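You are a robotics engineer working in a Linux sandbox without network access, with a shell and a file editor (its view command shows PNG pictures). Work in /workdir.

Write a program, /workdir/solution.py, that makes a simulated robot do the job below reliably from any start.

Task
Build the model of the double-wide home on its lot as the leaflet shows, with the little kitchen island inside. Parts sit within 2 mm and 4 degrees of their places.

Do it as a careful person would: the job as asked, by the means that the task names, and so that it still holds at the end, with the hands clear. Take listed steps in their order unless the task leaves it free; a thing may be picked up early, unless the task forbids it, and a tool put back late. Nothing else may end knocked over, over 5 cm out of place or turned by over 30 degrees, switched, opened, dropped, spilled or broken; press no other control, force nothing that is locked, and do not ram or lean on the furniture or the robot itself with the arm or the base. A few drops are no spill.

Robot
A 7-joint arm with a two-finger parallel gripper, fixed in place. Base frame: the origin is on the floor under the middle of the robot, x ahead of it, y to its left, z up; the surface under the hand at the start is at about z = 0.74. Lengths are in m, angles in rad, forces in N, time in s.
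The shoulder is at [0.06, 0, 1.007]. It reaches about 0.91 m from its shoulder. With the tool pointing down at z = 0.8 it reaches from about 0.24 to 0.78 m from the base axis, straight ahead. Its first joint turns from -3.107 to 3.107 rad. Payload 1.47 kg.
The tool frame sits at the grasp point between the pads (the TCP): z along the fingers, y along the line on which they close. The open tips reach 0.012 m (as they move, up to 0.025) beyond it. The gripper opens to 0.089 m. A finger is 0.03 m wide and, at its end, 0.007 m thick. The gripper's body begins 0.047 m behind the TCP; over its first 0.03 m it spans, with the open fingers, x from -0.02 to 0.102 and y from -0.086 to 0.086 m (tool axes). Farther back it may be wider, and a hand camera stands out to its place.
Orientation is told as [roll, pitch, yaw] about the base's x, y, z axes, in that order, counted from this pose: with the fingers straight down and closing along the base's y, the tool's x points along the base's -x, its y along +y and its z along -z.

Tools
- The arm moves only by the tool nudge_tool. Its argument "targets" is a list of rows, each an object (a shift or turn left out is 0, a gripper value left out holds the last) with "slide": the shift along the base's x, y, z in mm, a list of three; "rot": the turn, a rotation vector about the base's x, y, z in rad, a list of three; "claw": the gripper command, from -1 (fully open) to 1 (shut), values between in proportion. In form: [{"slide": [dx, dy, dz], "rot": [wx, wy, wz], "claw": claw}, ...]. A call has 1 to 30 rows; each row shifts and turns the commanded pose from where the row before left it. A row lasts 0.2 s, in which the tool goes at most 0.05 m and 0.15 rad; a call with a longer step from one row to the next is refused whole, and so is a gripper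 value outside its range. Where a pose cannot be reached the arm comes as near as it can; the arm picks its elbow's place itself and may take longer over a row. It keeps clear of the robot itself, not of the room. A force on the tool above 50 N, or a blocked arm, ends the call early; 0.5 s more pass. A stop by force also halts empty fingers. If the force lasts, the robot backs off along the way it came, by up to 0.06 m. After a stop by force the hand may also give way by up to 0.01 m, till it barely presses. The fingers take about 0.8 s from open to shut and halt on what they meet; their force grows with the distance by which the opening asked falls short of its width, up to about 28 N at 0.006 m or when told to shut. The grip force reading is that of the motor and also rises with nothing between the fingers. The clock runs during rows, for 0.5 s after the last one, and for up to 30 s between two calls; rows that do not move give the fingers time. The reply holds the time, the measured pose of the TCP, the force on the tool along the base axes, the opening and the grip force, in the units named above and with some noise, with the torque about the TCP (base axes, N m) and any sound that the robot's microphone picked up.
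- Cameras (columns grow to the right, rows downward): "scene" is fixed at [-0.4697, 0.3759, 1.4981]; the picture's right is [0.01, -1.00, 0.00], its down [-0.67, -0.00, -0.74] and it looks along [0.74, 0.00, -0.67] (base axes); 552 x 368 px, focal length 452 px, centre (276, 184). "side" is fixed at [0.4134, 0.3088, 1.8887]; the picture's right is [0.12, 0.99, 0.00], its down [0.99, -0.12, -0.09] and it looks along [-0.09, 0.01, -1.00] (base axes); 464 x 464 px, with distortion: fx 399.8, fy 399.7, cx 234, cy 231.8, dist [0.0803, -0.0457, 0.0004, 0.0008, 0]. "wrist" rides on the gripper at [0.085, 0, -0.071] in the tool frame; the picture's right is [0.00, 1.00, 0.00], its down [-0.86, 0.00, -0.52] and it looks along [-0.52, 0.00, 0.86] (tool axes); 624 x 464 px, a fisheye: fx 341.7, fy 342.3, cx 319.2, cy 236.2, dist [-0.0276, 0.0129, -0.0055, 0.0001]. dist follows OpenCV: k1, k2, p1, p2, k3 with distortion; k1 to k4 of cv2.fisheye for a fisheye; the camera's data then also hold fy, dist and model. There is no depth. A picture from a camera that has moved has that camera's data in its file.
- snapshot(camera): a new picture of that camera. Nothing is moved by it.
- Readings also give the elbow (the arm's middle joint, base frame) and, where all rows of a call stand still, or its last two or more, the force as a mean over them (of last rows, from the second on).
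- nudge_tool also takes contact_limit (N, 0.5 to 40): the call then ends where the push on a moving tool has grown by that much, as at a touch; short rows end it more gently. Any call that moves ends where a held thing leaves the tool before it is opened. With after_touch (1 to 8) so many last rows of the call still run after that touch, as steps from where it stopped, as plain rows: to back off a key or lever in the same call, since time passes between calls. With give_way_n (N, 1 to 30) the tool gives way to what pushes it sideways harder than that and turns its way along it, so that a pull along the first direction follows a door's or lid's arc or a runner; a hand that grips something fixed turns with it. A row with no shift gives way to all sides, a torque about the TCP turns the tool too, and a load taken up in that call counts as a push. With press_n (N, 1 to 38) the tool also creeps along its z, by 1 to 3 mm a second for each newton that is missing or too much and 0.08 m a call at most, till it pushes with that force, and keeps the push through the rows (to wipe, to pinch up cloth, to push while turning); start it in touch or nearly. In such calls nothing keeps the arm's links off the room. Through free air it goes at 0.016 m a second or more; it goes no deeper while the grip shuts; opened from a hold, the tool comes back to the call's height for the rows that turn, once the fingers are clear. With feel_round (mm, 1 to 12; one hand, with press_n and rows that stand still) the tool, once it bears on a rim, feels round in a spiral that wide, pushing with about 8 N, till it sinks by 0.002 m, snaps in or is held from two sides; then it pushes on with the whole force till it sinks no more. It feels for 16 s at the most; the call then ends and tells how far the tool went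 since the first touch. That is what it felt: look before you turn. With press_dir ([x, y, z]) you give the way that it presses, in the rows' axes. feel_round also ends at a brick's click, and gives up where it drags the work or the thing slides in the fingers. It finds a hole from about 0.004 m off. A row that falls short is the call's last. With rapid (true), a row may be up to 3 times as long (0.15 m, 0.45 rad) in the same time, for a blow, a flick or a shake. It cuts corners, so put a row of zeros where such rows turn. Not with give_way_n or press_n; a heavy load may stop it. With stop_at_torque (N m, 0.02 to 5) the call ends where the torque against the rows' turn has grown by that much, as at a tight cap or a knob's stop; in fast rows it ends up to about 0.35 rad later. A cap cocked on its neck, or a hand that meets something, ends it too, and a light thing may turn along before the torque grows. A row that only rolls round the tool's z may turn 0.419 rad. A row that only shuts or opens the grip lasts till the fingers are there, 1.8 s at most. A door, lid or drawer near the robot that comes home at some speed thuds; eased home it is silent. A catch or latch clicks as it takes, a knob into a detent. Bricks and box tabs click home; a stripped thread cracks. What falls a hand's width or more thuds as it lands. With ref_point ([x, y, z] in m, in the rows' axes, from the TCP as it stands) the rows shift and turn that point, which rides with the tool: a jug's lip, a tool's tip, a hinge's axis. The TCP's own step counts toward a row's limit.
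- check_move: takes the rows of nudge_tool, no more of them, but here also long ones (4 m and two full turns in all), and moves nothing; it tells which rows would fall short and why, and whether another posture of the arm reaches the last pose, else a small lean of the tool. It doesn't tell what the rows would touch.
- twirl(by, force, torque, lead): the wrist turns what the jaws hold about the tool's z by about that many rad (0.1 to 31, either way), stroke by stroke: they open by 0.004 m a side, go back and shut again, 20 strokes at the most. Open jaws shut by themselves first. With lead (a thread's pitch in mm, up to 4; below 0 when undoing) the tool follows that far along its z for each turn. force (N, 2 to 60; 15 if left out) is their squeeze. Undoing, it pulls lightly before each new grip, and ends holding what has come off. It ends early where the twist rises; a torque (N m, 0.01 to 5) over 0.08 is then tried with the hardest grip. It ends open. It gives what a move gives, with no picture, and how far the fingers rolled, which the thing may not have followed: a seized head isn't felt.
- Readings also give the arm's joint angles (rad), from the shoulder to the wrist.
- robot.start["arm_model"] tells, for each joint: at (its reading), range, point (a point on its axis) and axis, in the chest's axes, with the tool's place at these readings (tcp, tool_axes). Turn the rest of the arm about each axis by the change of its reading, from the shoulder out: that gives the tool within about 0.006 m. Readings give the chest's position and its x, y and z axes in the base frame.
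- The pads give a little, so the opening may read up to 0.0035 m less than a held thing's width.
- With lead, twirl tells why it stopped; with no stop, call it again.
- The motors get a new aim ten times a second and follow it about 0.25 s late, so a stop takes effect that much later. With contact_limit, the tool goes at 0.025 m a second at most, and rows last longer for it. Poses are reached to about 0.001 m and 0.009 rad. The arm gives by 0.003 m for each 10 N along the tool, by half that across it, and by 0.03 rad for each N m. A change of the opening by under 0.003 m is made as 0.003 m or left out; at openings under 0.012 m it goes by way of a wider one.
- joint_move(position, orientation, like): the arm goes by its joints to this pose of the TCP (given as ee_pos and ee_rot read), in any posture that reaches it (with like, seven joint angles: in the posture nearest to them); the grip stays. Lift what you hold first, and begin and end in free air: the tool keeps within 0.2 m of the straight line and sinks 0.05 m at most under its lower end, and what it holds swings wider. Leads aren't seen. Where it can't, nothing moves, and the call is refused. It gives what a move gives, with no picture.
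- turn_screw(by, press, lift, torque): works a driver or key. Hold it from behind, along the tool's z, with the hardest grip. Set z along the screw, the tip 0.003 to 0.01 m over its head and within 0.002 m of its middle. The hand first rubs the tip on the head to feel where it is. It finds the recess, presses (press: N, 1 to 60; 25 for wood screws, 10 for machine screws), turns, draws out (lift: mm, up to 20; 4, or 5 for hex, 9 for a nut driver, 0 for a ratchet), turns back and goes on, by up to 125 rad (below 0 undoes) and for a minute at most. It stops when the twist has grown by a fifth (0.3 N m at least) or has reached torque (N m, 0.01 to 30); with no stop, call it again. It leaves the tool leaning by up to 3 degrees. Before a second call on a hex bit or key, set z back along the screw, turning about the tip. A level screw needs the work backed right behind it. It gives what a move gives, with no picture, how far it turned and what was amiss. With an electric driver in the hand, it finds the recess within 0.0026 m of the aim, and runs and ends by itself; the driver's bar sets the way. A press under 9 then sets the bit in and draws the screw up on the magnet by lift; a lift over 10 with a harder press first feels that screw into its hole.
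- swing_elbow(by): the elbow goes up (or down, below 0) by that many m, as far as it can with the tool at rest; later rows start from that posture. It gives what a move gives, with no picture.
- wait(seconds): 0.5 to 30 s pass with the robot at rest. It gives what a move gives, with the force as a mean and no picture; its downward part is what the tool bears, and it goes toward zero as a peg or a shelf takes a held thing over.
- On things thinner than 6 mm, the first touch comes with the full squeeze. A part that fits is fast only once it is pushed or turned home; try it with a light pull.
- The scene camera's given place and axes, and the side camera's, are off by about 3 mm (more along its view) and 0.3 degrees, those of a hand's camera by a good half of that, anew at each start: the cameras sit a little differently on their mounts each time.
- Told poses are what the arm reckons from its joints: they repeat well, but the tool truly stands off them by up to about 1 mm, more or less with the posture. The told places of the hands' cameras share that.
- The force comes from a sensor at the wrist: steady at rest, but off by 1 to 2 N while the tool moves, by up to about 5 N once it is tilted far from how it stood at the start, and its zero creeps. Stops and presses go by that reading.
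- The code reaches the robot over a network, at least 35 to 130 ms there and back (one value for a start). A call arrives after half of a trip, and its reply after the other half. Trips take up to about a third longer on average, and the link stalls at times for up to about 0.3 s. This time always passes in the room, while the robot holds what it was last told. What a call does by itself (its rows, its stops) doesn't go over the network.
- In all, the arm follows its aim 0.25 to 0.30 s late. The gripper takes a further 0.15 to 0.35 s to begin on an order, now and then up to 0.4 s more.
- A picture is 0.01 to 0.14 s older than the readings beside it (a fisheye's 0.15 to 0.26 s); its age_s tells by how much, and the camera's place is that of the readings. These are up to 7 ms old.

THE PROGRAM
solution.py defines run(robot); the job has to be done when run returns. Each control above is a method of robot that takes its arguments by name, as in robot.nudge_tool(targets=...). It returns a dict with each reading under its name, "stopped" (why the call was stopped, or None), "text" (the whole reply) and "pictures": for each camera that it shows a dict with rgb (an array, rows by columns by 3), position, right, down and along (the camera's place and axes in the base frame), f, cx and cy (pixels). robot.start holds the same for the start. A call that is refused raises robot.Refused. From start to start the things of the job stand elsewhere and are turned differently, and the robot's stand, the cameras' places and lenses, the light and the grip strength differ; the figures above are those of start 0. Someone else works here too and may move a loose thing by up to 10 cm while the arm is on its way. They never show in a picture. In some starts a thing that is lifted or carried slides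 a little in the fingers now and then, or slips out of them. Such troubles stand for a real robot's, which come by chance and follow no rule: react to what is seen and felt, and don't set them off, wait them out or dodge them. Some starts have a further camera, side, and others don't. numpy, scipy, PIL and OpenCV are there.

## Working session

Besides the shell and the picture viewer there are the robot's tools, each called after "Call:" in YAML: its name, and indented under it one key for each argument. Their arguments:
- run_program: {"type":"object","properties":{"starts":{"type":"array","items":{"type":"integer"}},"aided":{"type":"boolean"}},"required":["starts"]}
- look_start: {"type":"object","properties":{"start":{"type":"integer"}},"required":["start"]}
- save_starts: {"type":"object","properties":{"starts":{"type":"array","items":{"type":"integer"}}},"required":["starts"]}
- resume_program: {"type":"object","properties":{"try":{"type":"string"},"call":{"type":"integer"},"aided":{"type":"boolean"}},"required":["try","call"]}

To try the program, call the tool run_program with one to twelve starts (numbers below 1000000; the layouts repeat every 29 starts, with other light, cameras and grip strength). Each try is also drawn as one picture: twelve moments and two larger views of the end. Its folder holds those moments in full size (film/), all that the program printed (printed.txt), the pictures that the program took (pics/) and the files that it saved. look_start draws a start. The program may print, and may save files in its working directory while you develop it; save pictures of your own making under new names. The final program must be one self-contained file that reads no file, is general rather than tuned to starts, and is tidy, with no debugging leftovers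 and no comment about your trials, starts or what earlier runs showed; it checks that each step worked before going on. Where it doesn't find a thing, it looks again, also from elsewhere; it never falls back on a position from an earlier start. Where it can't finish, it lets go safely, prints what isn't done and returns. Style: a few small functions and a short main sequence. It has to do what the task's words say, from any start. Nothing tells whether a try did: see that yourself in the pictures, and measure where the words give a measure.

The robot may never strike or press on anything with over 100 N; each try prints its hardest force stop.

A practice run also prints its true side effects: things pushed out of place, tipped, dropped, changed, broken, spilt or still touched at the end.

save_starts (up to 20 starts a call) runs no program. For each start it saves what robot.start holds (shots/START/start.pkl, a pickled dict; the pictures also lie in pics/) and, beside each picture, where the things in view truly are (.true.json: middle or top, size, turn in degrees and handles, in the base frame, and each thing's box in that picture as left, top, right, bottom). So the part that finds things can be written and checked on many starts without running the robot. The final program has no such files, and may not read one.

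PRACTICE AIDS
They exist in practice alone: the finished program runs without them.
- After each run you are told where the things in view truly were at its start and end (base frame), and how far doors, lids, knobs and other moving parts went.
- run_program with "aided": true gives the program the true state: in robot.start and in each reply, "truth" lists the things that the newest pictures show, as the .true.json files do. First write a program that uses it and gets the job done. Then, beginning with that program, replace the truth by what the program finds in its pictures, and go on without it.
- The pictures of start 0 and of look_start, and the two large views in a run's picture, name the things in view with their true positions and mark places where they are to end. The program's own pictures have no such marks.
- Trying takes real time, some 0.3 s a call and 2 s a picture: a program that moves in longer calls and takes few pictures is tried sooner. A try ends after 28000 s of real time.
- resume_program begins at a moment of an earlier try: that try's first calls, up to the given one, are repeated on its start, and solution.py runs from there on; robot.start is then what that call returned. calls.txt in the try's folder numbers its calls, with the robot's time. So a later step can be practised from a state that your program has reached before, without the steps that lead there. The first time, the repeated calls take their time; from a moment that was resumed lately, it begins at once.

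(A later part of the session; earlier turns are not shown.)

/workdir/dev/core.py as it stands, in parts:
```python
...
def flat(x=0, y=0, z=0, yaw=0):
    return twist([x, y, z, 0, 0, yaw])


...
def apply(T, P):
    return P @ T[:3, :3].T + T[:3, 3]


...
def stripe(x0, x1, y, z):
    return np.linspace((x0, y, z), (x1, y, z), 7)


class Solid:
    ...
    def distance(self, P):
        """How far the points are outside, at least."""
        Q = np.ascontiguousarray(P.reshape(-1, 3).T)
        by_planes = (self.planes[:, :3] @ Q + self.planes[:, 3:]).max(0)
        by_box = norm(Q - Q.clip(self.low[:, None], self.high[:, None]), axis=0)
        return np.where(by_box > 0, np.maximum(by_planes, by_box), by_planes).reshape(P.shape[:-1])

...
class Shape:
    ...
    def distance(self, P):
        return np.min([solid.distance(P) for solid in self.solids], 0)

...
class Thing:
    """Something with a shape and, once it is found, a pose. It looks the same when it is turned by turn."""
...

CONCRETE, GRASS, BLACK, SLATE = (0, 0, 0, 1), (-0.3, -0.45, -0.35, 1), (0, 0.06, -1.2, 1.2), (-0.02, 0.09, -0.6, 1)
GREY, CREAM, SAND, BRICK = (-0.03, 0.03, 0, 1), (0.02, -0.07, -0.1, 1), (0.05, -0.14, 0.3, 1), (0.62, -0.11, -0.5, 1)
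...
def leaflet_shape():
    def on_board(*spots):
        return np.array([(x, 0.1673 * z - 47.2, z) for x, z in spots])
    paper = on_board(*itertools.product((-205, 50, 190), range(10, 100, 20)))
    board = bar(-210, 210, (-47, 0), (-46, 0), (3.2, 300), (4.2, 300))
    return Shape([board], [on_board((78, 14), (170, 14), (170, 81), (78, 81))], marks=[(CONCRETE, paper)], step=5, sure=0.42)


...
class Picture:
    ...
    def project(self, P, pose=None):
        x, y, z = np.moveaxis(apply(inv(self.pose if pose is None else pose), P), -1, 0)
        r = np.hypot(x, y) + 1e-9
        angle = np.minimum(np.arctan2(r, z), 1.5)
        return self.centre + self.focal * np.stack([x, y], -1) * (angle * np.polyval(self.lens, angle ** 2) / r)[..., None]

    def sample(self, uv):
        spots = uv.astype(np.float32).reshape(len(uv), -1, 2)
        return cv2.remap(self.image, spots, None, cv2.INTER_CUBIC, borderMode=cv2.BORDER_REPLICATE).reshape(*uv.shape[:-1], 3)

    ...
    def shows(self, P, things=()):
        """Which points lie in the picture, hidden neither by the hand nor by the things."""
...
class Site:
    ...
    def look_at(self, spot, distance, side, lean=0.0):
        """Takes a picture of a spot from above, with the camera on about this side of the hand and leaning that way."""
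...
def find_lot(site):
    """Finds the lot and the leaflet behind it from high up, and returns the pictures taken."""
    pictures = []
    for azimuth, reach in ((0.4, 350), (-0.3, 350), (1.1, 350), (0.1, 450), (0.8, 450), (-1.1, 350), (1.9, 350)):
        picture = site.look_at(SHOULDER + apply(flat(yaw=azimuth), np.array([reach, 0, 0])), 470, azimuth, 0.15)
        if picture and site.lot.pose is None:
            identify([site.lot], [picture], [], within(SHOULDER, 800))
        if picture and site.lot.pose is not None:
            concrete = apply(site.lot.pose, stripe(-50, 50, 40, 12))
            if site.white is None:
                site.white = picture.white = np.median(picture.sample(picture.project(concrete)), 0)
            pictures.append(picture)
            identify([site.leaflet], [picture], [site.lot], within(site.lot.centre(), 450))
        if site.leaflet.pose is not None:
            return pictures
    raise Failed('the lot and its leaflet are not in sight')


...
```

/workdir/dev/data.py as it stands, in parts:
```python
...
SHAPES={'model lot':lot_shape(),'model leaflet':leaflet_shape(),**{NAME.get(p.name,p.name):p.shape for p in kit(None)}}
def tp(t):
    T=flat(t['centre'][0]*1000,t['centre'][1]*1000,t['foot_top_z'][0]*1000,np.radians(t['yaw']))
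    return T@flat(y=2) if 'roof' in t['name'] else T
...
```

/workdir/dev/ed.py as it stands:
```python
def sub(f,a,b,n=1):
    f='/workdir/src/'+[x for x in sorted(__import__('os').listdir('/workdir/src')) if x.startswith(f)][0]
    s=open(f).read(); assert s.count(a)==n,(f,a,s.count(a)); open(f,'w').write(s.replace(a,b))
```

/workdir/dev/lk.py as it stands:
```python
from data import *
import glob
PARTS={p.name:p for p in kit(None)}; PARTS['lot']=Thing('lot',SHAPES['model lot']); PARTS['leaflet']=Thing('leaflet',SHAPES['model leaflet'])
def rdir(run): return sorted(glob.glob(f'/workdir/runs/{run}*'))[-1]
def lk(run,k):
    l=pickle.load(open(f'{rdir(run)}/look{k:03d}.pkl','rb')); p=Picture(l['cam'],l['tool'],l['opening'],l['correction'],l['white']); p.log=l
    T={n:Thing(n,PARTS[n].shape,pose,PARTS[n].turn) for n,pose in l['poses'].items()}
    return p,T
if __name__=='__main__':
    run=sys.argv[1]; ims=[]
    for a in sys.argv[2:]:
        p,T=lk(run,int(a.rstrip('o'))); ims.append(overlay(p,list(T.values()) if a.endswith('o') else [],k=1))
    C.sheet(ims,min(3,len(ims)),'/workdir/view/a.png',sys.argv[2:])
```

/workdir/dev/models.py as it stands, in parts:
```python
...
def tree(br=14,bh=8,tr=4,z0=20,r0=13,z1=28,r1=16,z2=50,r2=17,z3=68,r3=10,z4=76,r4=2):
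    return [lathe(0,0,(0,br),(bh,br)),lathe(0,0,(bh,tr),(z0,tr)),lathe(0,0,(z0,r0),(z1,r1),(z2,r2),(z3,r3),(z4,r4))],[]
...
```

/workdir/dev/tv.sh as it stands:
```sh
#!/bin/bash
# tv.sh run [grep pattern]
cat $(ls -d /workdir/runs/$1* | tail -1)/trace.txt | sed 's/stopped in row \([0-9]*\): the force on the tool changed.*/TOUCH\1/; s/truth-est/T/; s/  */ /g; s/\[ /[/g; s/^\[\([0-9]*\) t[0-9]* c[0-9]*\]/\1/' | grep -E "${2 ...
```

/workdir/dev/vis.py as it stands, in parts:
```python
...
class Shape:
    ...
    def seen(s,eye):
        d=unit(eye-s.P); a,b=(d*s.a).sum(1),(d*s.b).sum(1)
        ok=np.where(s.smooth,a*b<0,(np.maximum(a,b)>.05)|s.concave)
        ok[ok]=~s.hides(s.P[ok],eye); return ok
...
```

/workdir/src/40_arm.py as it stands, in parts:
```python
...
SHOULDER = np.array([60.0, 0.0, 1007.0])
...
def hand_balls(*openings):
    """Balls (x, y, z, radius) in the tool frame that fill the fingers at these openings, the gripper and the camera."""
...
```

```bash
cd /workdir/dev; export OMP_NUM_THREADS=1 OPENBLAS_NUM_THREADS=1; cat > t33.py <<'EOF'
from lk import *
np.set_printoptions(precision=2,suppress=True,linewidth=190)
for d in sorted(glob.glob('/workdir/runs/03[23]*')):
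    run=d.split('/')[-1]
    tr={t['name']:t for k in (0,1,2) for t in lk(run,k)[0].log['truth'] or []}
    if 'model leaflet' not in tr: continue
    lot=Thing('lot',SHAPES['model lot'],tp(tr['model lot'])); L=Thing('leaflet',leaflet_shape(),tp(tr['model leaflet']))
    out=[]
    for k in range(7):
        p,T=lk(run,k); P=apply(lot.pose,np.vstack([stripe(-55,55,y,12) for y in (0,40,85)])); seen=p.shows(P,[L]); c=p.sample(p.project(P))[seen]
        if seen.sum()>5:
            r,g,b=np.log(np.median(c,0)); out.append('%d(%.2f %.2f %.0f)'%(k,r-g,b-g,np.exp((r+g+b)/3)))
    print(run[-3:],*out)
EOF
python3 t33.py
```

```text
136 0(-0.06 0.04 79) 1(-0.06 0.05 109) 2(-0.07 0.05 97) 4(-0.05 0.04 92) 5(-0.06 0.05 81) 6(-0.05 0.05 83)
137 0(0.09 -0.16 51) 1(0.08 -0.12 73) 2(0.05 -0.14 67) 4(0.10 -0.16 63) 5(0.09 -0.17 66) 6(0.08 -0.18 62)
141 0(0.09 -0.15 84) 1(0.07 -0.13 99) 2(0.08 -0.12 93) 4(0.09 -0.15 90) 5(0.08 -0.15 87) 6(0.09 -0.14 82)
144 0(0.05 -0.09 58) 1(0.03 -0.07 65) 2(0.03 -0.07 83) 4(0.08 -0.10 82) 5(0.08 -0.11 64) 6(0.08 -0.10 65)
203 0(0.09 -0.13 70) 1(0.05 -0.11 88) 2(0.07 -0.11 82) 4(0.10 -0.17 83) 5(0.11 -0.16 79) 6(0.10 -0.16 80)
218 0(0.07 -0.06 59) 1(0.04 -0.06 76) 2(0.06 -0.04 76) 4(0.08 -0.07 67) 5(0.06 -0.07 64)
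220 0(0.06 -0.07 67) 1(0.07 -0.07 66) 2(0.06 -0.06 85) 3(0.07 -0.06 84) 5(0.06 -0.07 64) 6(0.05 -0.07 65)
227 0(0.06 -0.13 78) 1(0.03 -0.10 99) 2(0.04 -0.09 93) 4(0.09 -0.15 89) 5(0.08 -0.15 83) 6(0.09 -0.14 90)
235 0(0.13 -0.16 69) 1(0.11 -0.13 79) 2(0.12 -0.11 77) 4(0.15 -0.18 71) 5(0.15 -0.16 73)
241 0(0.05 -0.07 75) 1(0.03 -0.06 84) 2(0.04 -0.04 79) 4(0.06 -0.09 91) 5(0.06 -0.08 78) 6(0.07 -0.08 84)
293 0(0.04 -0.04 50) 1(0.02 -0.04 77) 2(0.02 -0.05 62) 4(0.04 -0.06 59) 5(0.02 -0.04 61) 6(0.03 -0.06 62)
294 0(0.12 -0.10 64) 1(0.08 -0.08 77) 2(0.09 -0.08 80) 4(0.12 -0.13 68) 5(0.10 -0.10 77)
296 0(0.07 -0.05 48) 1(0.06 -0.05 66) 2(0.06 -0.04 68) 4(0.08 -0.08 56) 5(0.09 -0.06 60) 6(0.10 -0.06 60)
298 0(0.03 -0.04 59) 1(0.01 -0.03 79) 2(0.01 -0.02 79) 4(0.04 -0.06 69) 5(0.05 -0.06 56) 6(0.04 -0.06 63)
301 0(0.04 -0.04 68) 1(0.04 -0.04 83) 2(0.03 -0.04 102) 4(0.05 -0.04 83) 5(0.04 -0.04 80) 6(0.04 -0.07 63)
302 0(0.02 -0.02 99) 1(0.03 -0.03 108) 2(0.03 -0.03 116) 4(0.04 -0.03 93) 5(0.04 -0.03 87) 6(0.04 -0.03 97)
308 0(0.03 -0.05 50) 1(0.01 -0.04 73) 2(0.02 -0.04 74) 4(0.05 -0.07 59) 5(0.05 -0.05 65) 6(0.05 -0.05 59)
313 0(0.04 -0.08 53) 1(0.04 -0.05 53) 3(0.05 -0.08 58)
314 0(0.08 -0.10 83) 1(0.08 -0.09 104) 2(0.08 -0.10 109) 4(0.09 -0.11 114) 5(0.08 -0.12 95) 6(0.09 -0.11 95)
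316 0(0.08 -0.07 84) 1(0.06 -0.04 92) 2(0.06 -0.04 92) 4(0.09 -0.07 97) 5(0.08 -0.07 84) 6(0.08 -0.06 92)
317 0(0.01 -0.05 75) 1(0.02 -0.03 103) 2(-0.00 -0.04 106) 4(0.02 -0.05 92) 5(0.02 -0.05 94) 6(0.02 -0.05 81)
318 0(-0.01 -0.03 60) 1(-0.03 -0.03 79) 2(0.00 -0.02 79) 4(0.02 -0.05 85) 5(0.01 -0.04 75) 6(0.02 -0.06 74)
```

```bash
cd /workdir/dev; export OMP_NUM_THREADS=1 OPENBLAS_NUM_THREADS=1; python3 - <<'EOF'
from ed import sub
sub('60','''    pictures = []
    for azimuth, reach in ((0.4, 350), (-0.3, 350), (1.1, 350), (0.1, 450), (0.8, 450), (-1.1, 350), (1.9, 350)):
        picture = site.look_at(SHOULDER + apply(flat(yaw=azimuth), np.array([reach, 0, 0])), 470, azimuth, 0.15)
''','''    pictures = []
    for (reach, lean), azimuth in itertools.product(((350, 0.15), (430, -0.05), (450, 0.15)), (0.4, -0.3, 1.1, 0, 0.75, -1.1, 1.9)):
        picture = site.look_at(SHOULDER + apply(flat(yaw=azimuth), np.array([reach, 0, 0])), 470, azimuth, lean)
''')
sub('60','''            concrete = apply(site.lot.pose, stripe(-50, 50, 40, 12))
            if site.white is None:
                site.white = picture.white = np.median(picture.sample(picture.project(concrete)), 0)
''','''            concrete = apply(site.lot.pose, np.vstack([stripe(-55, 55, y, 12) for y in (0, 40, 85)]))
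            if site.white is None and picture.shows(concrete).any():
                site.white = picture.white = np.median(picture.sample(picture.project(concrete))[picture.shows(concrete)], 0)
''')
sub('20','marks=[(CONCRETE, paper)]','marks=[(PAPER, paper)]')
sub('20','CONCRETE, GRASS, BLACK, SLATE = (0, 0, 0, 1),','PAPER, GRASS, BLACK, SLATE = (0, 0, 0.2, 1.3),')
EOF
grep -n CONCRETE ../src/*; ./tv.sh 033_start308 'FAILED|PLAN|SIGHT|STOCKED|TOUCH|sound|PICKED|DRAG' | awk '$1>560' | cut -c1-170
```

```text
569 SIGHT canopy 0.35 T [0.8 -0.3 -0.5] yaw 0.2 tilt 90/90
580 SIGHT canopy 0.33 T [0.7 -0.3 -0.4] yaw 0.2 tilt 90/90
580 STOCKED ['canopy'] missing []
580 PLAN canopy inf 
580 PLAN canopy 6.5 w55.4 at [0. -20. 45.1] lean 30/60 skew [0. 0. 0.] head 90 to [0. 0. 1.] [407. 338. 740.]
589 nudge [5.59 13.86 -26.01] 0 -> [564. -173.5 784.8] F [0. 0.5 0.4] op 66.0 TOUCH7
589 FAILED the hand met something on its way
608 STOCKED ['canopy'] missing []
608 PLAN canopy inf 
608 PLAN canopy 7.7 w55.4 at [0. -20. 45.1] lean 30/60 skew [0. 0. 0.] head 90 to [0. 0. 1.] [407. 338. 740.]
621 PICKED miss [-0.2 0. 0.3] op -0.6999999999999957
623 FAILED it slipped out of the fingers
635 SIGHT tree 0.36 T [0.2 -0.2 -0.8] yaw 10.2 tilt 0/0
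646 SIGHT tree 0.37 T [0.5 -0.5 -0.8] yaw 10.1 tilt 0/0
646 STOCKED ['canopy'] missing []
646 PLAN canopy inf 
646 PLAN canopy 4.9 w55.4 at [0. -12.1 62.2] lean 40/50 skew [-0. 0. 0.] head -90 to [0. 0. 1.] [387. 358. 740.]
659 nudge [7.36 17.68 -23.02] 0 -> [556.4 -194.5 780.5] F [-0.4 0.1 1.2] op 65.7 TOUCH5
659 FAILED the hand met something on its way
673 STOCKED ['canopy'] missing []
673 PLAN canopy inf 
673 PLAN canopy 5.8 w55.4 at [-0. -8.9 67.4] lean 60/30 skew [0. -0. -0.] head -90 to [0. 0. 1.] [387. 358. 740.]
685 nudge [9.77 23.71 -15.05] 0 -> [554.8 -198.6 769.7] F [-0.3 0.6 0.5] op 65.7 TOUCH6
685 FAILED the hand met something on its way
700 STOCKED ['canopy'] missing []
700 PLAN canopy inf 
700 PLAN canopy 6.1 w55.4 at [0. -13.7 59.9] lean 30/60 skew [0. 0. 0.] head 90 to [0. 0. 1.] [407. 338. 740.]
708 nudge [5.54 13.87 -26.02] 0 -> [558.8 -188.6 780.1] F [-0.1 0.3 1.2] op 65.7 TOUCH6
708 FAILED the hand met something on its way
723 STOCKED ['canopy'] missing []
723 PLAN canopy inf 
723 PLAN canopy 6.1 w55.4 at [0. -12.1 62.2] lean 40/50 skew [-0. 0. 0.] head -90 to [0. 0. 1.] [387. 358. 740.]
735 nudge [7.24 17.82 -23.02] 0 -> [557.7 -192.9 776.9] F [-0.2 0.1 1.7] op 65.7 TOUCH7
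735 FAILED the hand met something on its way
749 STOCKED ['canopy'] missing []
749 PLAN canopy inf 
749 PLAN canopy 7.0 w55.4 at [-0. -9.9 69.2] lean 60/30 skew [0. -0. -0.] head -90 to [0. 0. 1.] [387. 358. 740.]
761 nudge [9.89 23.88 -15.06] 0 -> [555.8 -194.1 768.2] F [-0.3 0.1 0.2] op 65.7 TOUCH6
761 FAILED the hand met something on its way
776 STOCKED ['canopy'] missing []
776 PLAN canopy inf 
776 PLAN canopy 7.4 w55.4 at [0. -12. 58.9] lean 30/60 skew [0. 0. 0.] head 90 to [0. 0. 1.] [407. 338. 740.]
788 PICKED miss [0.2 0. 0.3] op -0.3999999999999986
796 nudge [0. 0. -23.] 0 -> [407.7 337.7 794. ] F [-0.4 0.1 0.9] op 36.0 TOUCH16
798 PLAN canopy inf 
798 PLAN canopy 7.3 w55.4 at [0. -12.1 62.2] lean 40/50 skew [-0. 0. 0.] head -90 to [-0. 0. 1.] [470. -241. 740.]
814 PICKED miss [0. -0. -0.3] op 0.6999999999999957
822 nudge [0. 0. -23.] 0 -> [480.9 -252.5 802.4] F [-0.3 0.1 0.6] op 56.1 TOUCH18
824 PLAN canopy 0.8 w55.4 at [0. 4. 57.8] lean 0/0 skew [0. 0. 0.] head -90 to [0. 0. 1.] [348. 67. 752.]
838 PICKED miss [-0.3 -0. -0.1] op 0.10000000000000142
851 nudge [-0.04 0.04 -26. ] 0 -> [344. 66.2 825.1] F [0.1 0.3 0. ] op 55.5 TOUCH10
857 PLAN sign 0.8 w42.0 at [-0. 0. 31.8] lean 0/0 skew [0. -0. -0.] head 90 to [0. 0. 1.] [298. 142. 753.]
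872 PICKED miss [-0.4 0. 0.5] op -0.20000000000000284
889 nudge [0.11 0.05 -17.2 ] 0 -> [298.4 140.5 790.3] F [0.9 -0.1 0.2] op 41.8 TOUCH11
895 PLAN tree 0.2 w36.4 at [0. 0. 56.3] lean 0/0 skew [0. 0. 0.] head -90 to [0. -0. 1.] [316. 202. 752.]
910 PICKED miss [0.1 0. -0.3] op -0.6999999999999957
925 nudge [-0.02 -0.02 -17.5 ] 0 -> [321. 203.6 815.5] F [-0.2 -0.3 0.7] op 35.7 TOUCH10
947 STOCKED [] missing []
```

```bash
cd /workdir/dev; export OMP_NUM_THREADS=1; ./tv.sh 033_start308 | awk '$1>=535 && $1<=660' | grep -v "look_at\|fit:is_there \(back\|front\|grey\|cream\|chim\|cool\|ridge\|porch\|stair\)" | cut -c1-150 | head -80
```

```text
536 look 106 check_seat 
536 fit:sight_building lot+9 0.86 sh0.11 [0. -0.3 0.4] [-5. 1. 1.] T [-0.2 -0.4 -0.1] yaw 0.0 tilt 0/0
536 fit:check_seat stairway+0 0.80 sh0.34 [0.3 -0. -0.3] [4. 2. 3.] T [0.5 -0.9 -0.2] yaw -0.2 tilt 0/0
536 PLAN canopy 1.7 w55.4 at [-0. 9. 57.8] lean 0/0 skew [0. -0. -0.] head 90 to [0. 0. 1.] [348. 67. 752.]
538 nudge [0 0 0] -0.47 -> [306.3 64.4 876.7] F [-0.2 0. 0.2] op 65.1 
542 look 107 sight 
545 look 108 sight 
545 fit:is_there canopy+0 0.80 sh0.11 [0.1 0.6 -0. ] [0. 0. 5.] T [1. 0.2 0. ] yaw 0.0 tilt 0/0
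548 look 109 sight 
548 fit:is_there canopy+0 0.73 sh0.12 [-0.2 -0.2 -0. ] [0. 0. -1.] T [0.9 0. 0. ] yaw 0.1 tilt 0/0
549 nudge [0 0 0] 1.0 -> [572. -123.8 798.5] F [-0.4 0.2 0.6] op 55.5 
550 PICKED miss [-0.2 0. -0.6] op 0.10000000000000142
551 nudge [0. 0. 102.6] 0 -> [572.1 -124.5 897.9] F [-0.3 0.3 0.2] op 35.7 stopped in row 5: the held thing left the tool
551 FAILED it slipped out of the fingers
552 nudge [0 0 0] -1.0 -> [572.3 -124.7 898.4] F [-0.7 0.5 0.3] op 88.7 
552 STOCK
569 fit:sight_building lot+10 0.75 sh0.16 [-0.7 -0.2 -0.4] [-2. 4. -1.] T [0.1 -1.1 0.4] yaw 0.1 tilt 0/0
569 fit:is_there sign+0 0.82 sh0.53 [0. 0.1 -0. ] [0. 0. -6.] T [0.2 0.1 -0. ] yaw 0.5 tilt 0/0
569 fit:is_there tree+0 0.76 sh0.13 [0.3 -0. 0. ] [0. 0. -2.] T [0.2 -0.4 -0.8] yaw -6.7 tilt 0/0
569 SIGHT canopy 0.35 T [0.8 -0.3 -0.5] yaw 0.2 tilt 90/90
580 SIGHT canopy 0.33 T [0.7 -0.3 -0.4] yaw 0.2 tilt 90/90
580 STOCKED ['canopy'] missing []
580 PLAN canopy inf 
580 PLAN canopy 6.5 w55.4 at [0. -20. 45.1] lean 30/60 skew [0. 0. 0.] head 90 to [0. 0. 1.] [407. 338. 740.]
581 nudge [0 0 0] -0.47 -> [571.6 -188.7 879.5] F [-0.5 0.3 0.6] op 66.0 
585 look 116 sight 
585 fit:is_there canopy+0 0.89 sh0.12 [0.2 0.4 0. ] [-0. 0. 1.] T [1.1 -0. -0.4] yaw 0.2 tilt 90/90
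588 look 117 sight 
588 fit:is_there tree+0 0.59 sh0.13 [-0.7 -0.3 -0. ] [0. 0. 17.] T [0.8 -0. -0.8] yaw -7.7 tilt 0/0
588 fit:is_there sign+0 0.87 sh0.30 [0.3 -0.1 -0. ] [0. -0. 3.] T [0.5 0.1 -0. ] yaw 0.3 tilt 0/0
589 nudge [5.59 13.86 -26.01] 0 -> [564. -173.5 784.8] F [0. 0.5 0.4] op 66.0 TOUCH7
589 FAILED the hand met something on its way
590 nudge [0 0 0] -0.58 -> [564.9 -173.9 784.7] F [-0.2 0.3 0.7] op 70.1 
593 nudge [0 0 0] -1.0 -> [559. -188.1 878.1] F [-0.4 0.2 0.6] op 88.7 
593 STOCK
608 fit:sight_building lot+10 0.63 sh0.17 [-0.7 -0. -0.1] [-2. 2. -3.] T [0.2 -1.8 0.1] yaw 0.3 tilt 0/0
608 fit:sight_building lot+10 0.63 sh0.17 [-0.7 -0. -0.1] [-2. 2. -4.] T [0.1 -1.9 0.1] yaw 0.3 tilt 0/0
608 fit:sight_building lot+10 0.63 sh0.17 [-0.7 0. -0.1] [-1. 2. -4.] T [0.1 -1.8 0.1] yaw 0.3 tilt 0/0
608 fit:is_there canopy+0 0.74 sh0.16 [-0.1 -0.8 0. ] [0. 0. -0.] T [0.7 -0.8 -0.4] yaw 0.2 tilt 90/90
608 fit:is_there sign+0 0.83 sh0.55 [0.1 0.3 -0. ] [0. 0. -3.] T [0.5 0.4 -0. ] yaw 0.5 tilt 0/0
608 fit:is_there tree+0 0.70 sh0.13 [0.6 0.4 0. ] [0. -0. 16.] T [1.2 -0.5 -0.8] yaw -8.6 tilt 0/0
608 STOCKED ['canopy'] missing []
608 PLAN canopy inf 
608 PLAN canopy 7.7 w55.4 at [0. -20. 45.1] lean 30/60 skew [0. 0. 0.] head 90 to [0. 0. 1.] [407. 338. 740.]
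609 nudge [0 0 0] -0.05 -> [573.3 -202.7 907.5] F [0. 0.5 0.5] op 45.9 
613 look 121 sight 
613 fit:is_there tree+0 0.66 sh0.11 [0.2 -0.1 0. ] [0. -0. -36.] T [1. -0.4 -0.8] yaw -6.5 tilt 0/0
613 fit:is_there canopy+0 0.77 sh0.14 [-0.2 -0.1 -0. ] [0. -0. -1.] T [0.4 -0.8 -0.4] yaw 0.2 tilt 90/90
613 fit:is_there sign+0 0.74 sh0.56 [-0.8 -0.4 -0. ] [0. 0. -1.] T [-0.2 -0.1 -0. ] yaw 0.6 tilt 0/0
616 look 122 sight 
616 fit:is_there tree+0 0.67 sh0.12 [-0. 0. 0.] [0. -0. -23.] T [1. -0.5 -0.8] yaw -5.2 tilt 0/0
616 fit:is_there sign+0 0.76 sh0.16 [0. 0.2 -0. ] [0. 0. -12.] T [-0.2 0.1 -0. ] yaw 1.3 tilt 0/0
616 fit:is_there canopy+0 0.81 sh0.15 [0.1 0.2 0. ] [0. -0. 3.] T [0.6 -0.7 -0.4] yaw 0.0 tilt 90/90
619 look 123 sight 
619 fit:is_there tree+0 0.62 sh0.13 [-0.1 0.2 0. ] [0. -0. -6.] T [1.2 -0.6 -0.8] yaw -4.9 tilt 0/0
619 fit:is_there canopy+0 0.84 sh0.15 [0. -0. 0.] [-0. 0. 0.] T [0.7 -0.7 -0.4] yaw 0.0 tilt 90/90
620 nudge [0 0 0] 1.0 -> [574.8 -236.6 790. ] F [0.1 0.1 0.6] op 35.7 
621 PICKED miss [-0.2 0. 0.3] op -0.6999999999999957
623 joint_move the held thing left the tool; the commanded pose is now the measured one
623 heard: thud
623 FAILED it slipped out of the fingers
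623 SWING off [-0.43 0.38 0. 1.73 -0. 1.04 -1.55] [-0.11 -0.57 -0.21 2.73 -0.14 0.98 -2.83] [-0.36 0.18 -0.06 1.93 0.01 1.02 -1.84]
624 nudge [0 0 0] -1.0 -> [532. -209.9 928.3] F [-0.1 -0.1 0.6] op 88.7 
624 STOCK
635 fit:sight_building lot+10 0.68 sh0.20 [0. -0.7 0.1] [-2. 4. 4.] T [0.8 -1.8 -0.1] yaw 0.0 tilt 0/0
635 fit:sight_building lot+10 0.68 sh0.20 [-0. -0.8 0.1] [-2. 4. 4.] T [0.9 -1.8 -0.1] yaw 0.0 tilt 0/0
635 fit:sight_building lot+10 0.68 sh0.20 [0. -0.8 0. ] [-2. 4. 5.] T [1. -1.8 -0. ] yaw 0.0 tilt 0/0
635 fit:is_there canopy+0 0.79 sh0.14 [-0.1 0. 0. ] [0. -0. -7.] T [0.4 -0.6 -0.4] yaw 0.4 tilt 90/90
635 fit:is_there sign+0 0.80 sh0.62 [0.8 0. -0. ] [0. -0. 15.] T [0.6 0.2 -0. ] yaw 0.4 tilt 0/0
635 SIGHT tree 0.36 T [0.2 -0.2 -0.8] yaw 10.2 tilt 0/0
646 SIGHT tree 0.37 T [0.5 -0.5 -0.8] yaw 10.1 tilt 0/0
646 STOCKED ['canopy'] missing []
646 PLAN canopy inf 
646 PLAN canopy 4.9 w55.4 at [0. -12.1 62.2] lean 40/50 skew [-0. 0. 0.] head -90 to [0. 0. 1.] [387. 358. 740.]
647 nudge [0 0 0] -0.47 -> [558.1 -240.8 879.1] F [-0.4 0.2 0.8] op 65.7 
655 look 130 sight 
655 fit:is_there canopy+0 0.84 sh0.10 [0.1 0.4 0. ] [0. 0. 3.] T [0.7 -0.2 -0.4] yaw 0.3 tilt 90/90
655 fit:is_there sign+0 0.82 sh0.36 [-0.3 0.3 -0. ] [0. -0. -6.] T [0.2 0.4 -0. ] yaw 0.8 tilt 0/0
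658 look 131 sight 
658 fit:is_there canopy+0 0.81 sh0.11 [-0.1 0.1 0. ] [-0. 0. 1.] T [0.6 -0.1 -0.4] yaw 0.2 tilt 90/90
```

```bash
cd /workdir/dev; export OMP_NUM_THREADS=1; ./tv.sh 033_start308 'look 1[1-6][0-9] (sight|lower)' | tr '\n' ';'; python3 lk.py 033_start308 116o 117o 131o 136o 141o 156o
```

```text
585 look 116 sight ;588 look 117 sight ;613 look 121 sight ;616 look 122 sight ;619 look 123 sight ;655 look 130 sight ;658 look 131 sight ;681 look 135 sight ;684 look 136 sight ;704 look 140 sight ;707 look 141 sight ;731 look 145 sight ;734 look 146 sight ;757 look 150 sight ;760 look 151 sight ;780 look 155 sight ;783 look 156 sight ;786 look 157 sight ;794 look 158 lower INHAND [0.9 -0.4 0.7] tilt 0;806 look 159 sight ;809 look 160 sight ;812 look 161 sight ;820 look 162 lower INHAND [-3.3 0.1 2.4] tilt 2;830 look 163 sight ;833 look 164 sight ;836 look 165 sight ;843 look 166 sight INHAND [1.6 0.4 0.7] tilt 0;846 look 167 sight INHAND [1.3 0.3 -0. ] tilt 0;849 look 168 sight INHAND [1.5 0.1 0.1] tilt 0;
```

View /workdir/view/a.png

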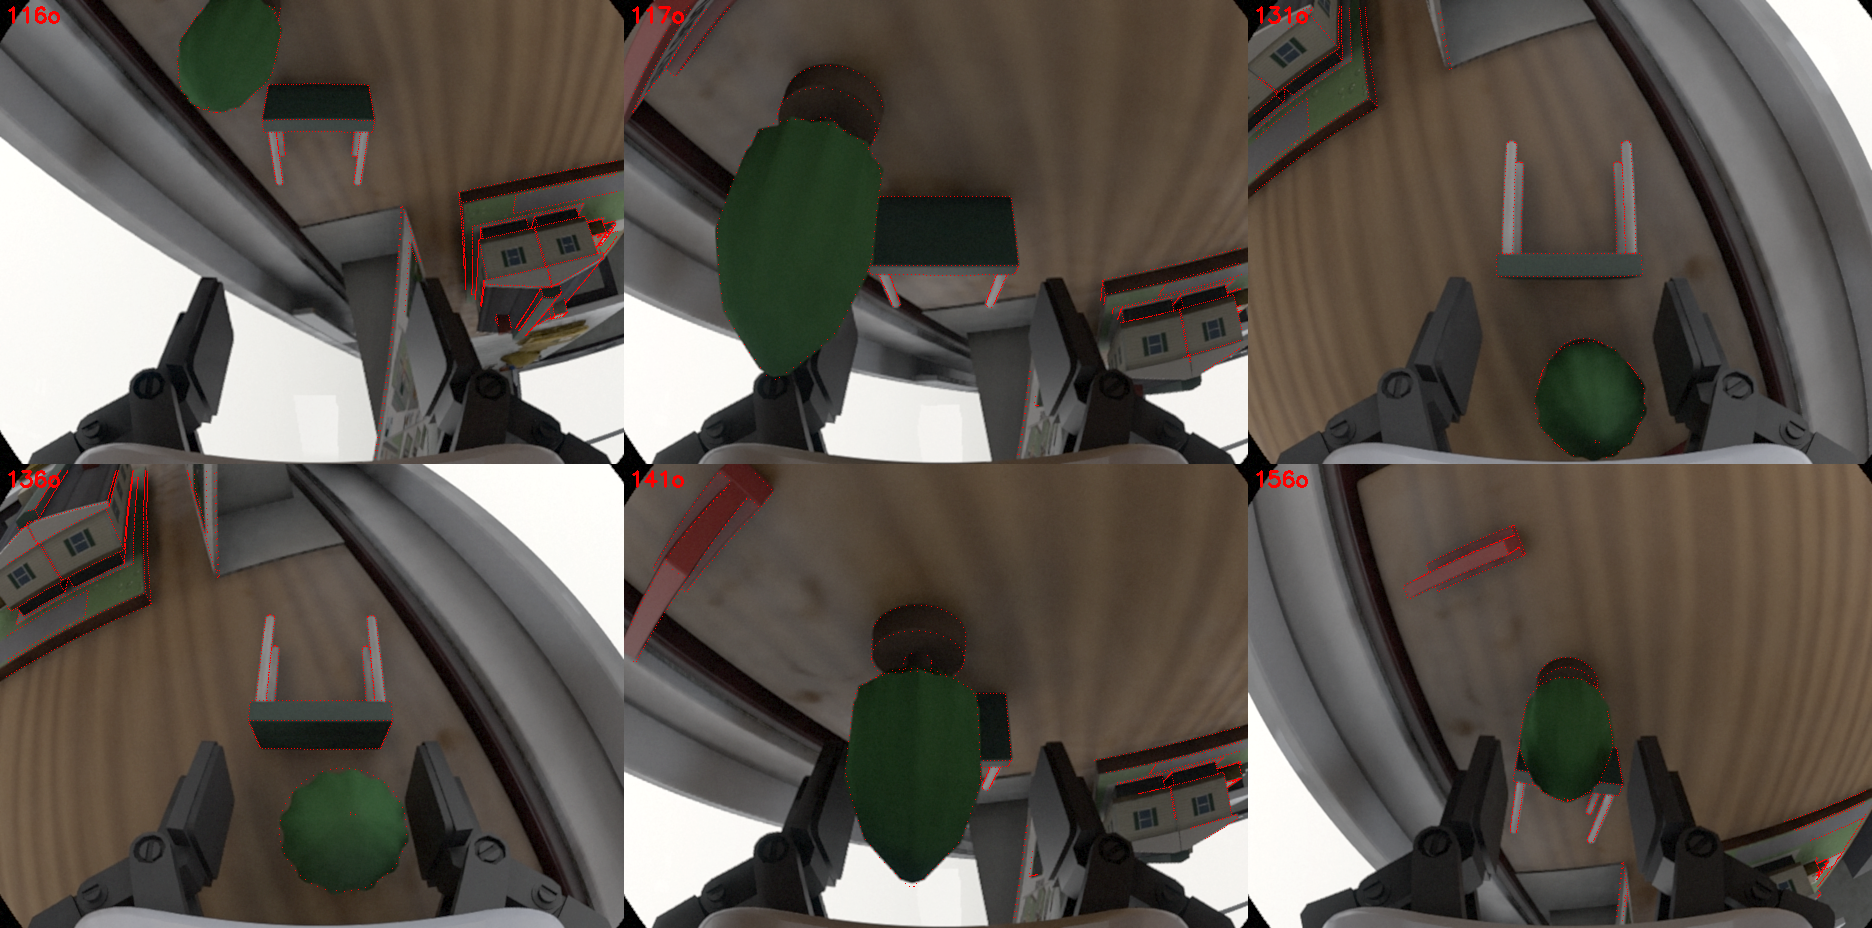

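```bash
cd /workdir/dev; export OMP_NUM_THREADS=1; cat > t34.py <<'EOF'
from lk import *
np.set_printoptions(precision=1,suppress=True,linewidth=170)
for k,pos in ((117,[564,-173.5,784.8]),(131,[556.4,-194.5,780.5]),(136,[554.8,-198.6,769.7]),(141,[558.8,-188.6,780.1]),(146,[557.7,-192.9,776.9]),(151,[555.8,-194.1,768.2])):
    p,T=lk('033_start308',k); tool=p.tool.copy(); tool[:3,3]=pos; tree=T['tree']
    b=hand_balls(66); g=tree.shape.distance(apply(inv(tree.pose)@tool,b[:,:3]))-b[:,3]
    P=apply(inv(tool)@tree.pose,tree.shape.corners); o=P[np.argsort(P[:,2])]
    print(k,'gap',g.min().round(1),b[g.argmin()],'tip',apply(inv(tool)@tree.pose,np.array([0,0,77.6])),'deepest',o[0],'ymax',P[P[:,2]<-40][:,1].min().round(),P[P[:,2]<-40][:,1].max().round())
EOF
python3 t34.py
```

```text
117 gap 10.2 [  7.  -45.  -28.4  12. ] tip [ 30.8 -33.8 -55.5] deepest [ 31.4 -33.7 -55.9] ymax -47.0 -21.0
131 gap 10.1 [ -8.3  40.2 -16.4   7.2] tip [  2.3   6.3 -46.4] deepest [  1.8   6.2 -46.8] ymax -5.0 16.0
136 gap 8.9 [  7.   45.  -28.4  12. ] tip [ 29.9   5.8 -43.8] deepest [ 12.6   5.1 -48.5] ymax -7.0 18.0
141 gap 10.1 [  8.3 -40.2 -16.4   7.2] tip [  5.2  -6.7 -46.4] deepest [  5.8  -6.6 -46.7] ymax -14.0 1.0
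146 gap 8.5 [ -7.   45.  -28.4  12. ] tip [  8.5   6.3 -45.9] deepest [  8.    6.3 -46.4] ymax -4.0 17.0
151 gap 6.4 [  7.   45.  -28.4  12. ] tip [ 32.7   7.9 -42.3] deepest [ 15.3   7.6 -47. ] ymax -3.0 18.0
```

```bash
cd /workdir/dev; export OMP_NUM_THREADS=1; python3 - <<'EOF'
from ed import sub
sub('40','''    side = [(0, 24, -102, 34), (0, 12, -135, 40)]
''','''    side = [(0, 24, -102, 34), (0, 12, -135, 40)] + [(x, y, -59, 12) for x in (-8, 8) for y in (8, 26)]
''')
EOF
for r in 032_start241 033_start318 033_start314 033_start298 033_start302 033_start296 031_start129 031_start135; do echo == $r; ./tv.sh $r | grep -B2 -A14 "FAILED it is not seen" | grep -E "check_seat .*\+|SIGHT|FAILED" | cut -c1-150; ./tv.sh $r SIGHT | head -3; done; ./tv.sh 033_start302 | grep -B12 -A22 "out of reach" | grep -v is_there | cut -c1-170
```

```text
== 032_start241
467 fit:check_seat sign+0 0.84 sh0.54 [-1. -1.7 -1.4] [9. 3. 9.] T [-1.7 0.5 0.6] yaw 0.3 tilt 0/0
467 FAILED it is not seen to sit in its seat
482 SIGHT sign 0.44 T [-1.4 0.2 -1. ] yaw 0.1 tilt 0/0
482 SIGHT sign 0.44 T [-1.4 0.2 -1. ] yaw 0.1 tilt 0/0
496 SIGHT sign 0.51 T [-1.3 0.4 0.2] yaw 0.2 tilt 0/0
== 033_start318
565 fit:check_seat sign+0 0.88 sh0.55 [0.2 1. -1.5] [-29. -4. -6.] T [0.8 0.5 0.7] yaw 0.2 tilt 0/1
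565 FAILED it is not seen to sit in its seat
581 SIGHT sign 0.40 T [0.3 0.8 1.1] yaw 0.1 tilt 0/1
121 SIGHT grey section 0.67 T [0.7 0.6 0.6] yaw -0.1 tilt 0/0
133 SIGHT grey section 0.65 T [0.5 0.4 0.7] yaw -0.1 tilt 0/0
581 SIGHT sign 0.40 T [0.3 0.8 1.1] yaw 0.1 tilt 0/1
== 033_start314
406 fit:check_seat porch+0 0.89 sh0.13 [-0. -3.1 -2.5] [-0. 0. -0.] T [-4. -0.9 2.2] yaw 0.6 tilt 0/0
406 FAILED it is not seen to sit in its seat
422 SIGHT porch 0.62 T [-1.1 0.7 0.2] yaw 0.3 tilt 0/0
433 SIGHT porch 0.58 T [-1.1 0.8 0.3] yaw 0.3 tilt 0/0
38 SIGHT canopy 0.40 T [-0.7 0.6 0.6] yaw -0.3 tilt 0/0
49 SIGHT canopy 0.43 T [-0.7 1. 0.4] yaw -0.1 tilt 0/0
422 SIGHT porch 0.62 T [-1.1 0.7 0.2] yaw 0.3 tilt 0/0
== 033_start298
557 fit:check_seat tree+0 0.50 sh0.08 [-0.3 -0. -2.2] [16. -5. -2.] T [0.6 0.1 0.6] yaw 14.8 tilt 0/1
557 FAILED it is not seen to sit in its seat
574 SIGHT tree 0.44 T [1.3 0.1 -1.1] yaw -13.5 tilt 0/0
587 SIGHT tree 0.40 T [1.2 0.1 -1.2] yaw -11.2 tilt 0/0
== 033_start302
207 fit:check_seat island+0 0.00 sh0.00 [0. -0. 0.] [0. 0. -0.] T [-0.2 0.8 -0.4] yaw -0.4 tilt 0/0
207 FAILED it is not seen to sit in its seat
221 SIGHT island 0.59 T [-0.3 0.9 -0.5] yaw -0.3 tilt 0/1
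221 SIGHT island 0.59 T [-0.3 0.9 -0.5] yaw -0.3 tilt 0/1
231 SIGHT island 0.63 T [-0.3 0.6 0.2] yaw -0.1 tilt 0/0
== 033_start296
444 fit:check_seat porch+0 0.87 sh0.12 [-0. -2. -1.7] [-1. 2. -2.] T [-2.4 -1.4 0.7] yaw 0.3 tilt 0/0
444 FAILED it is not seen to sit in its seat
465 SIGHT porch 0.55 T [-0.3 -1.4 -0.3] yaw 0.1 tilt 0/0
485 SIGHT porch 0.59 T [-0.4 -1.1 -0.2] yaw 0.1 tilt 0/0
465 SIGHT porch 0.55 T [-0.3 -1.4 -0.3] yaw 0.1 tilt 0/0
485 SIGHT porch 0.59 T [-0.4 -1.1 -0.2] yaw 0.1 tilt 0/0
== 031_start129
390 fit:check_seat porch+0 0.87 sh0.13 [-0. -3.1 -2.5] [-0. 0. -0.] T [-2.1 1.1 1.6] yaw -0.3 tilt 0/0
390 FAILED it is not seen to sit in its seat
405 SIGHT porch 0.62 T [0.6 1.1 0.1] yaw -0.0 tilt 0/0
417 SIGHT porch 0.57 T [0.4 1.3 -0.3] yaw 0.0 tilt 0/1
405 SIGHT porch 0.62 T [0.6 1.1 0.1] yaw -0.0 tilt 0/0
417 SIGHT porch 0.57 T [0.4 1.3 -0.3] yaw 0.0 tilt 0/1
== 031_start135
774 fit:check_seat stairway+0 0.52 sh0.34 [-0.2 -0.8 -0.3] [-5. -1. -0.] T [-0.2 -0.5 -0.4] yaw 0.2 tilt 0/0
774 FAILED it is not seen to sit in its seat
786 FAILED there is no free way
786 FAILED there is no free way
801 SIGHT stairway 0.42 T [0.3 -0.6 0.5] yaw 0.2 tilt 0/1
576 SIGHT ridge cap 0.52 T [1. 0.5 0.5] yaw 0.3 tilt 0/0
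599 SIGHT ridge cap 0.50 T [0.8 0.4 0.2] yaw 0.3 tilt 0/0
801 SIGHT stairway 0.42 T [0.3 -0.6 0.5] yaw 0.2 tilt 0/1
397 fit:sight_building lot+8 0.84 sh0.22 [0.1 0.2 -0.2] [-3. 0. 0.] T [-0.7 1. 0.1] yaw 0.5 tilt 0/0
397 fit:check_seat porch+0 0.93 sh0.69 [-0.5 -0.6 -0. ] [1. -1. 2.] T [-0.2 0.8 0.2] yaw 0.4 tilt 0/0
397 PLAN stairway 5.0 w30.0 at [0. -3.3 29. ] lean 10/10 skew [0. 0. 0.] head -90 to [0. 0. 1.] [323. 380. 752.]
399 nudge [0 0 0] 0.1 -> [306.8 360.9 872.8] F [0.1 0.5 0.1] op 40.1 
404 look 80 sight 
407 look 81 sight 
410 look 82 sight 
411 nudge [0 0 0] 1.0 -> [176. 735.2 769. ] F [0.5 0.5 -0.1] op 30.0 
412 PICKED miss [-0.3 0. -0.1] op 0.0
412 FAILED the place is out of reach
419 look 83 lower INHAND [1. 0.6 0.7] tilt 0
419 fit:sight_load stairway+0 0.73 sh0.71 [0.1 0.4 0. ] [-1. 0. 0.] T [0.2 1. -0.5] yaw 0.2 tilt 0/0
419 fit:sight_load stairway+0 0.81 sh0.71 [-1. 0.2 1.4] [-1. 9. 1.] T [0.4 1.9 0.9] yaw 0.2 tilt 0/0
421 nudge [0. 0. -23.] 0 -> [521.4 135.8 769.4] F [0.6 0.8 0.3] op 30.0 TOUCH16
422 nudge [0 0 0] 0.1 -> [521.4 135.8 769.4] F [0.6 0.7 0. ] op 40.5 
425 nudge [0 0 0] -1.0 -> [521.6 130.4 881.2] F [0.4 0.8 0.1] op 88.7 
425 STOCK
430 look 84 look_at 
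434 look 85 look_at 
437 look 86 look_at 
437 STOCKED ['stairway'] missing []
437 PLAN stairway 3.6 w30.0 at [-0. -7. 27.8] lean 0/0 skew [0. -0. -0.] head 90 to [0. 0. 1.] [323. 380. 752.]
438 nudge [0 0 0] 0.1 -> [173.6 733.9 910.6] F [0.3 0.8 0.3] op 40.1 
442 look 87 sight 
445 look 88 sight 
448 look 89 sight 
450 nudge [0 0 0] 1.0 -> [522.5 140.4 767.1] F [0.8 0.3 -0.1] op 30.0 
451 PICKED miss [-0.8 0. 0.5] op 0.0
458 look 90 sight INHAND [-0.8 0. 0. ] tilt 0
```

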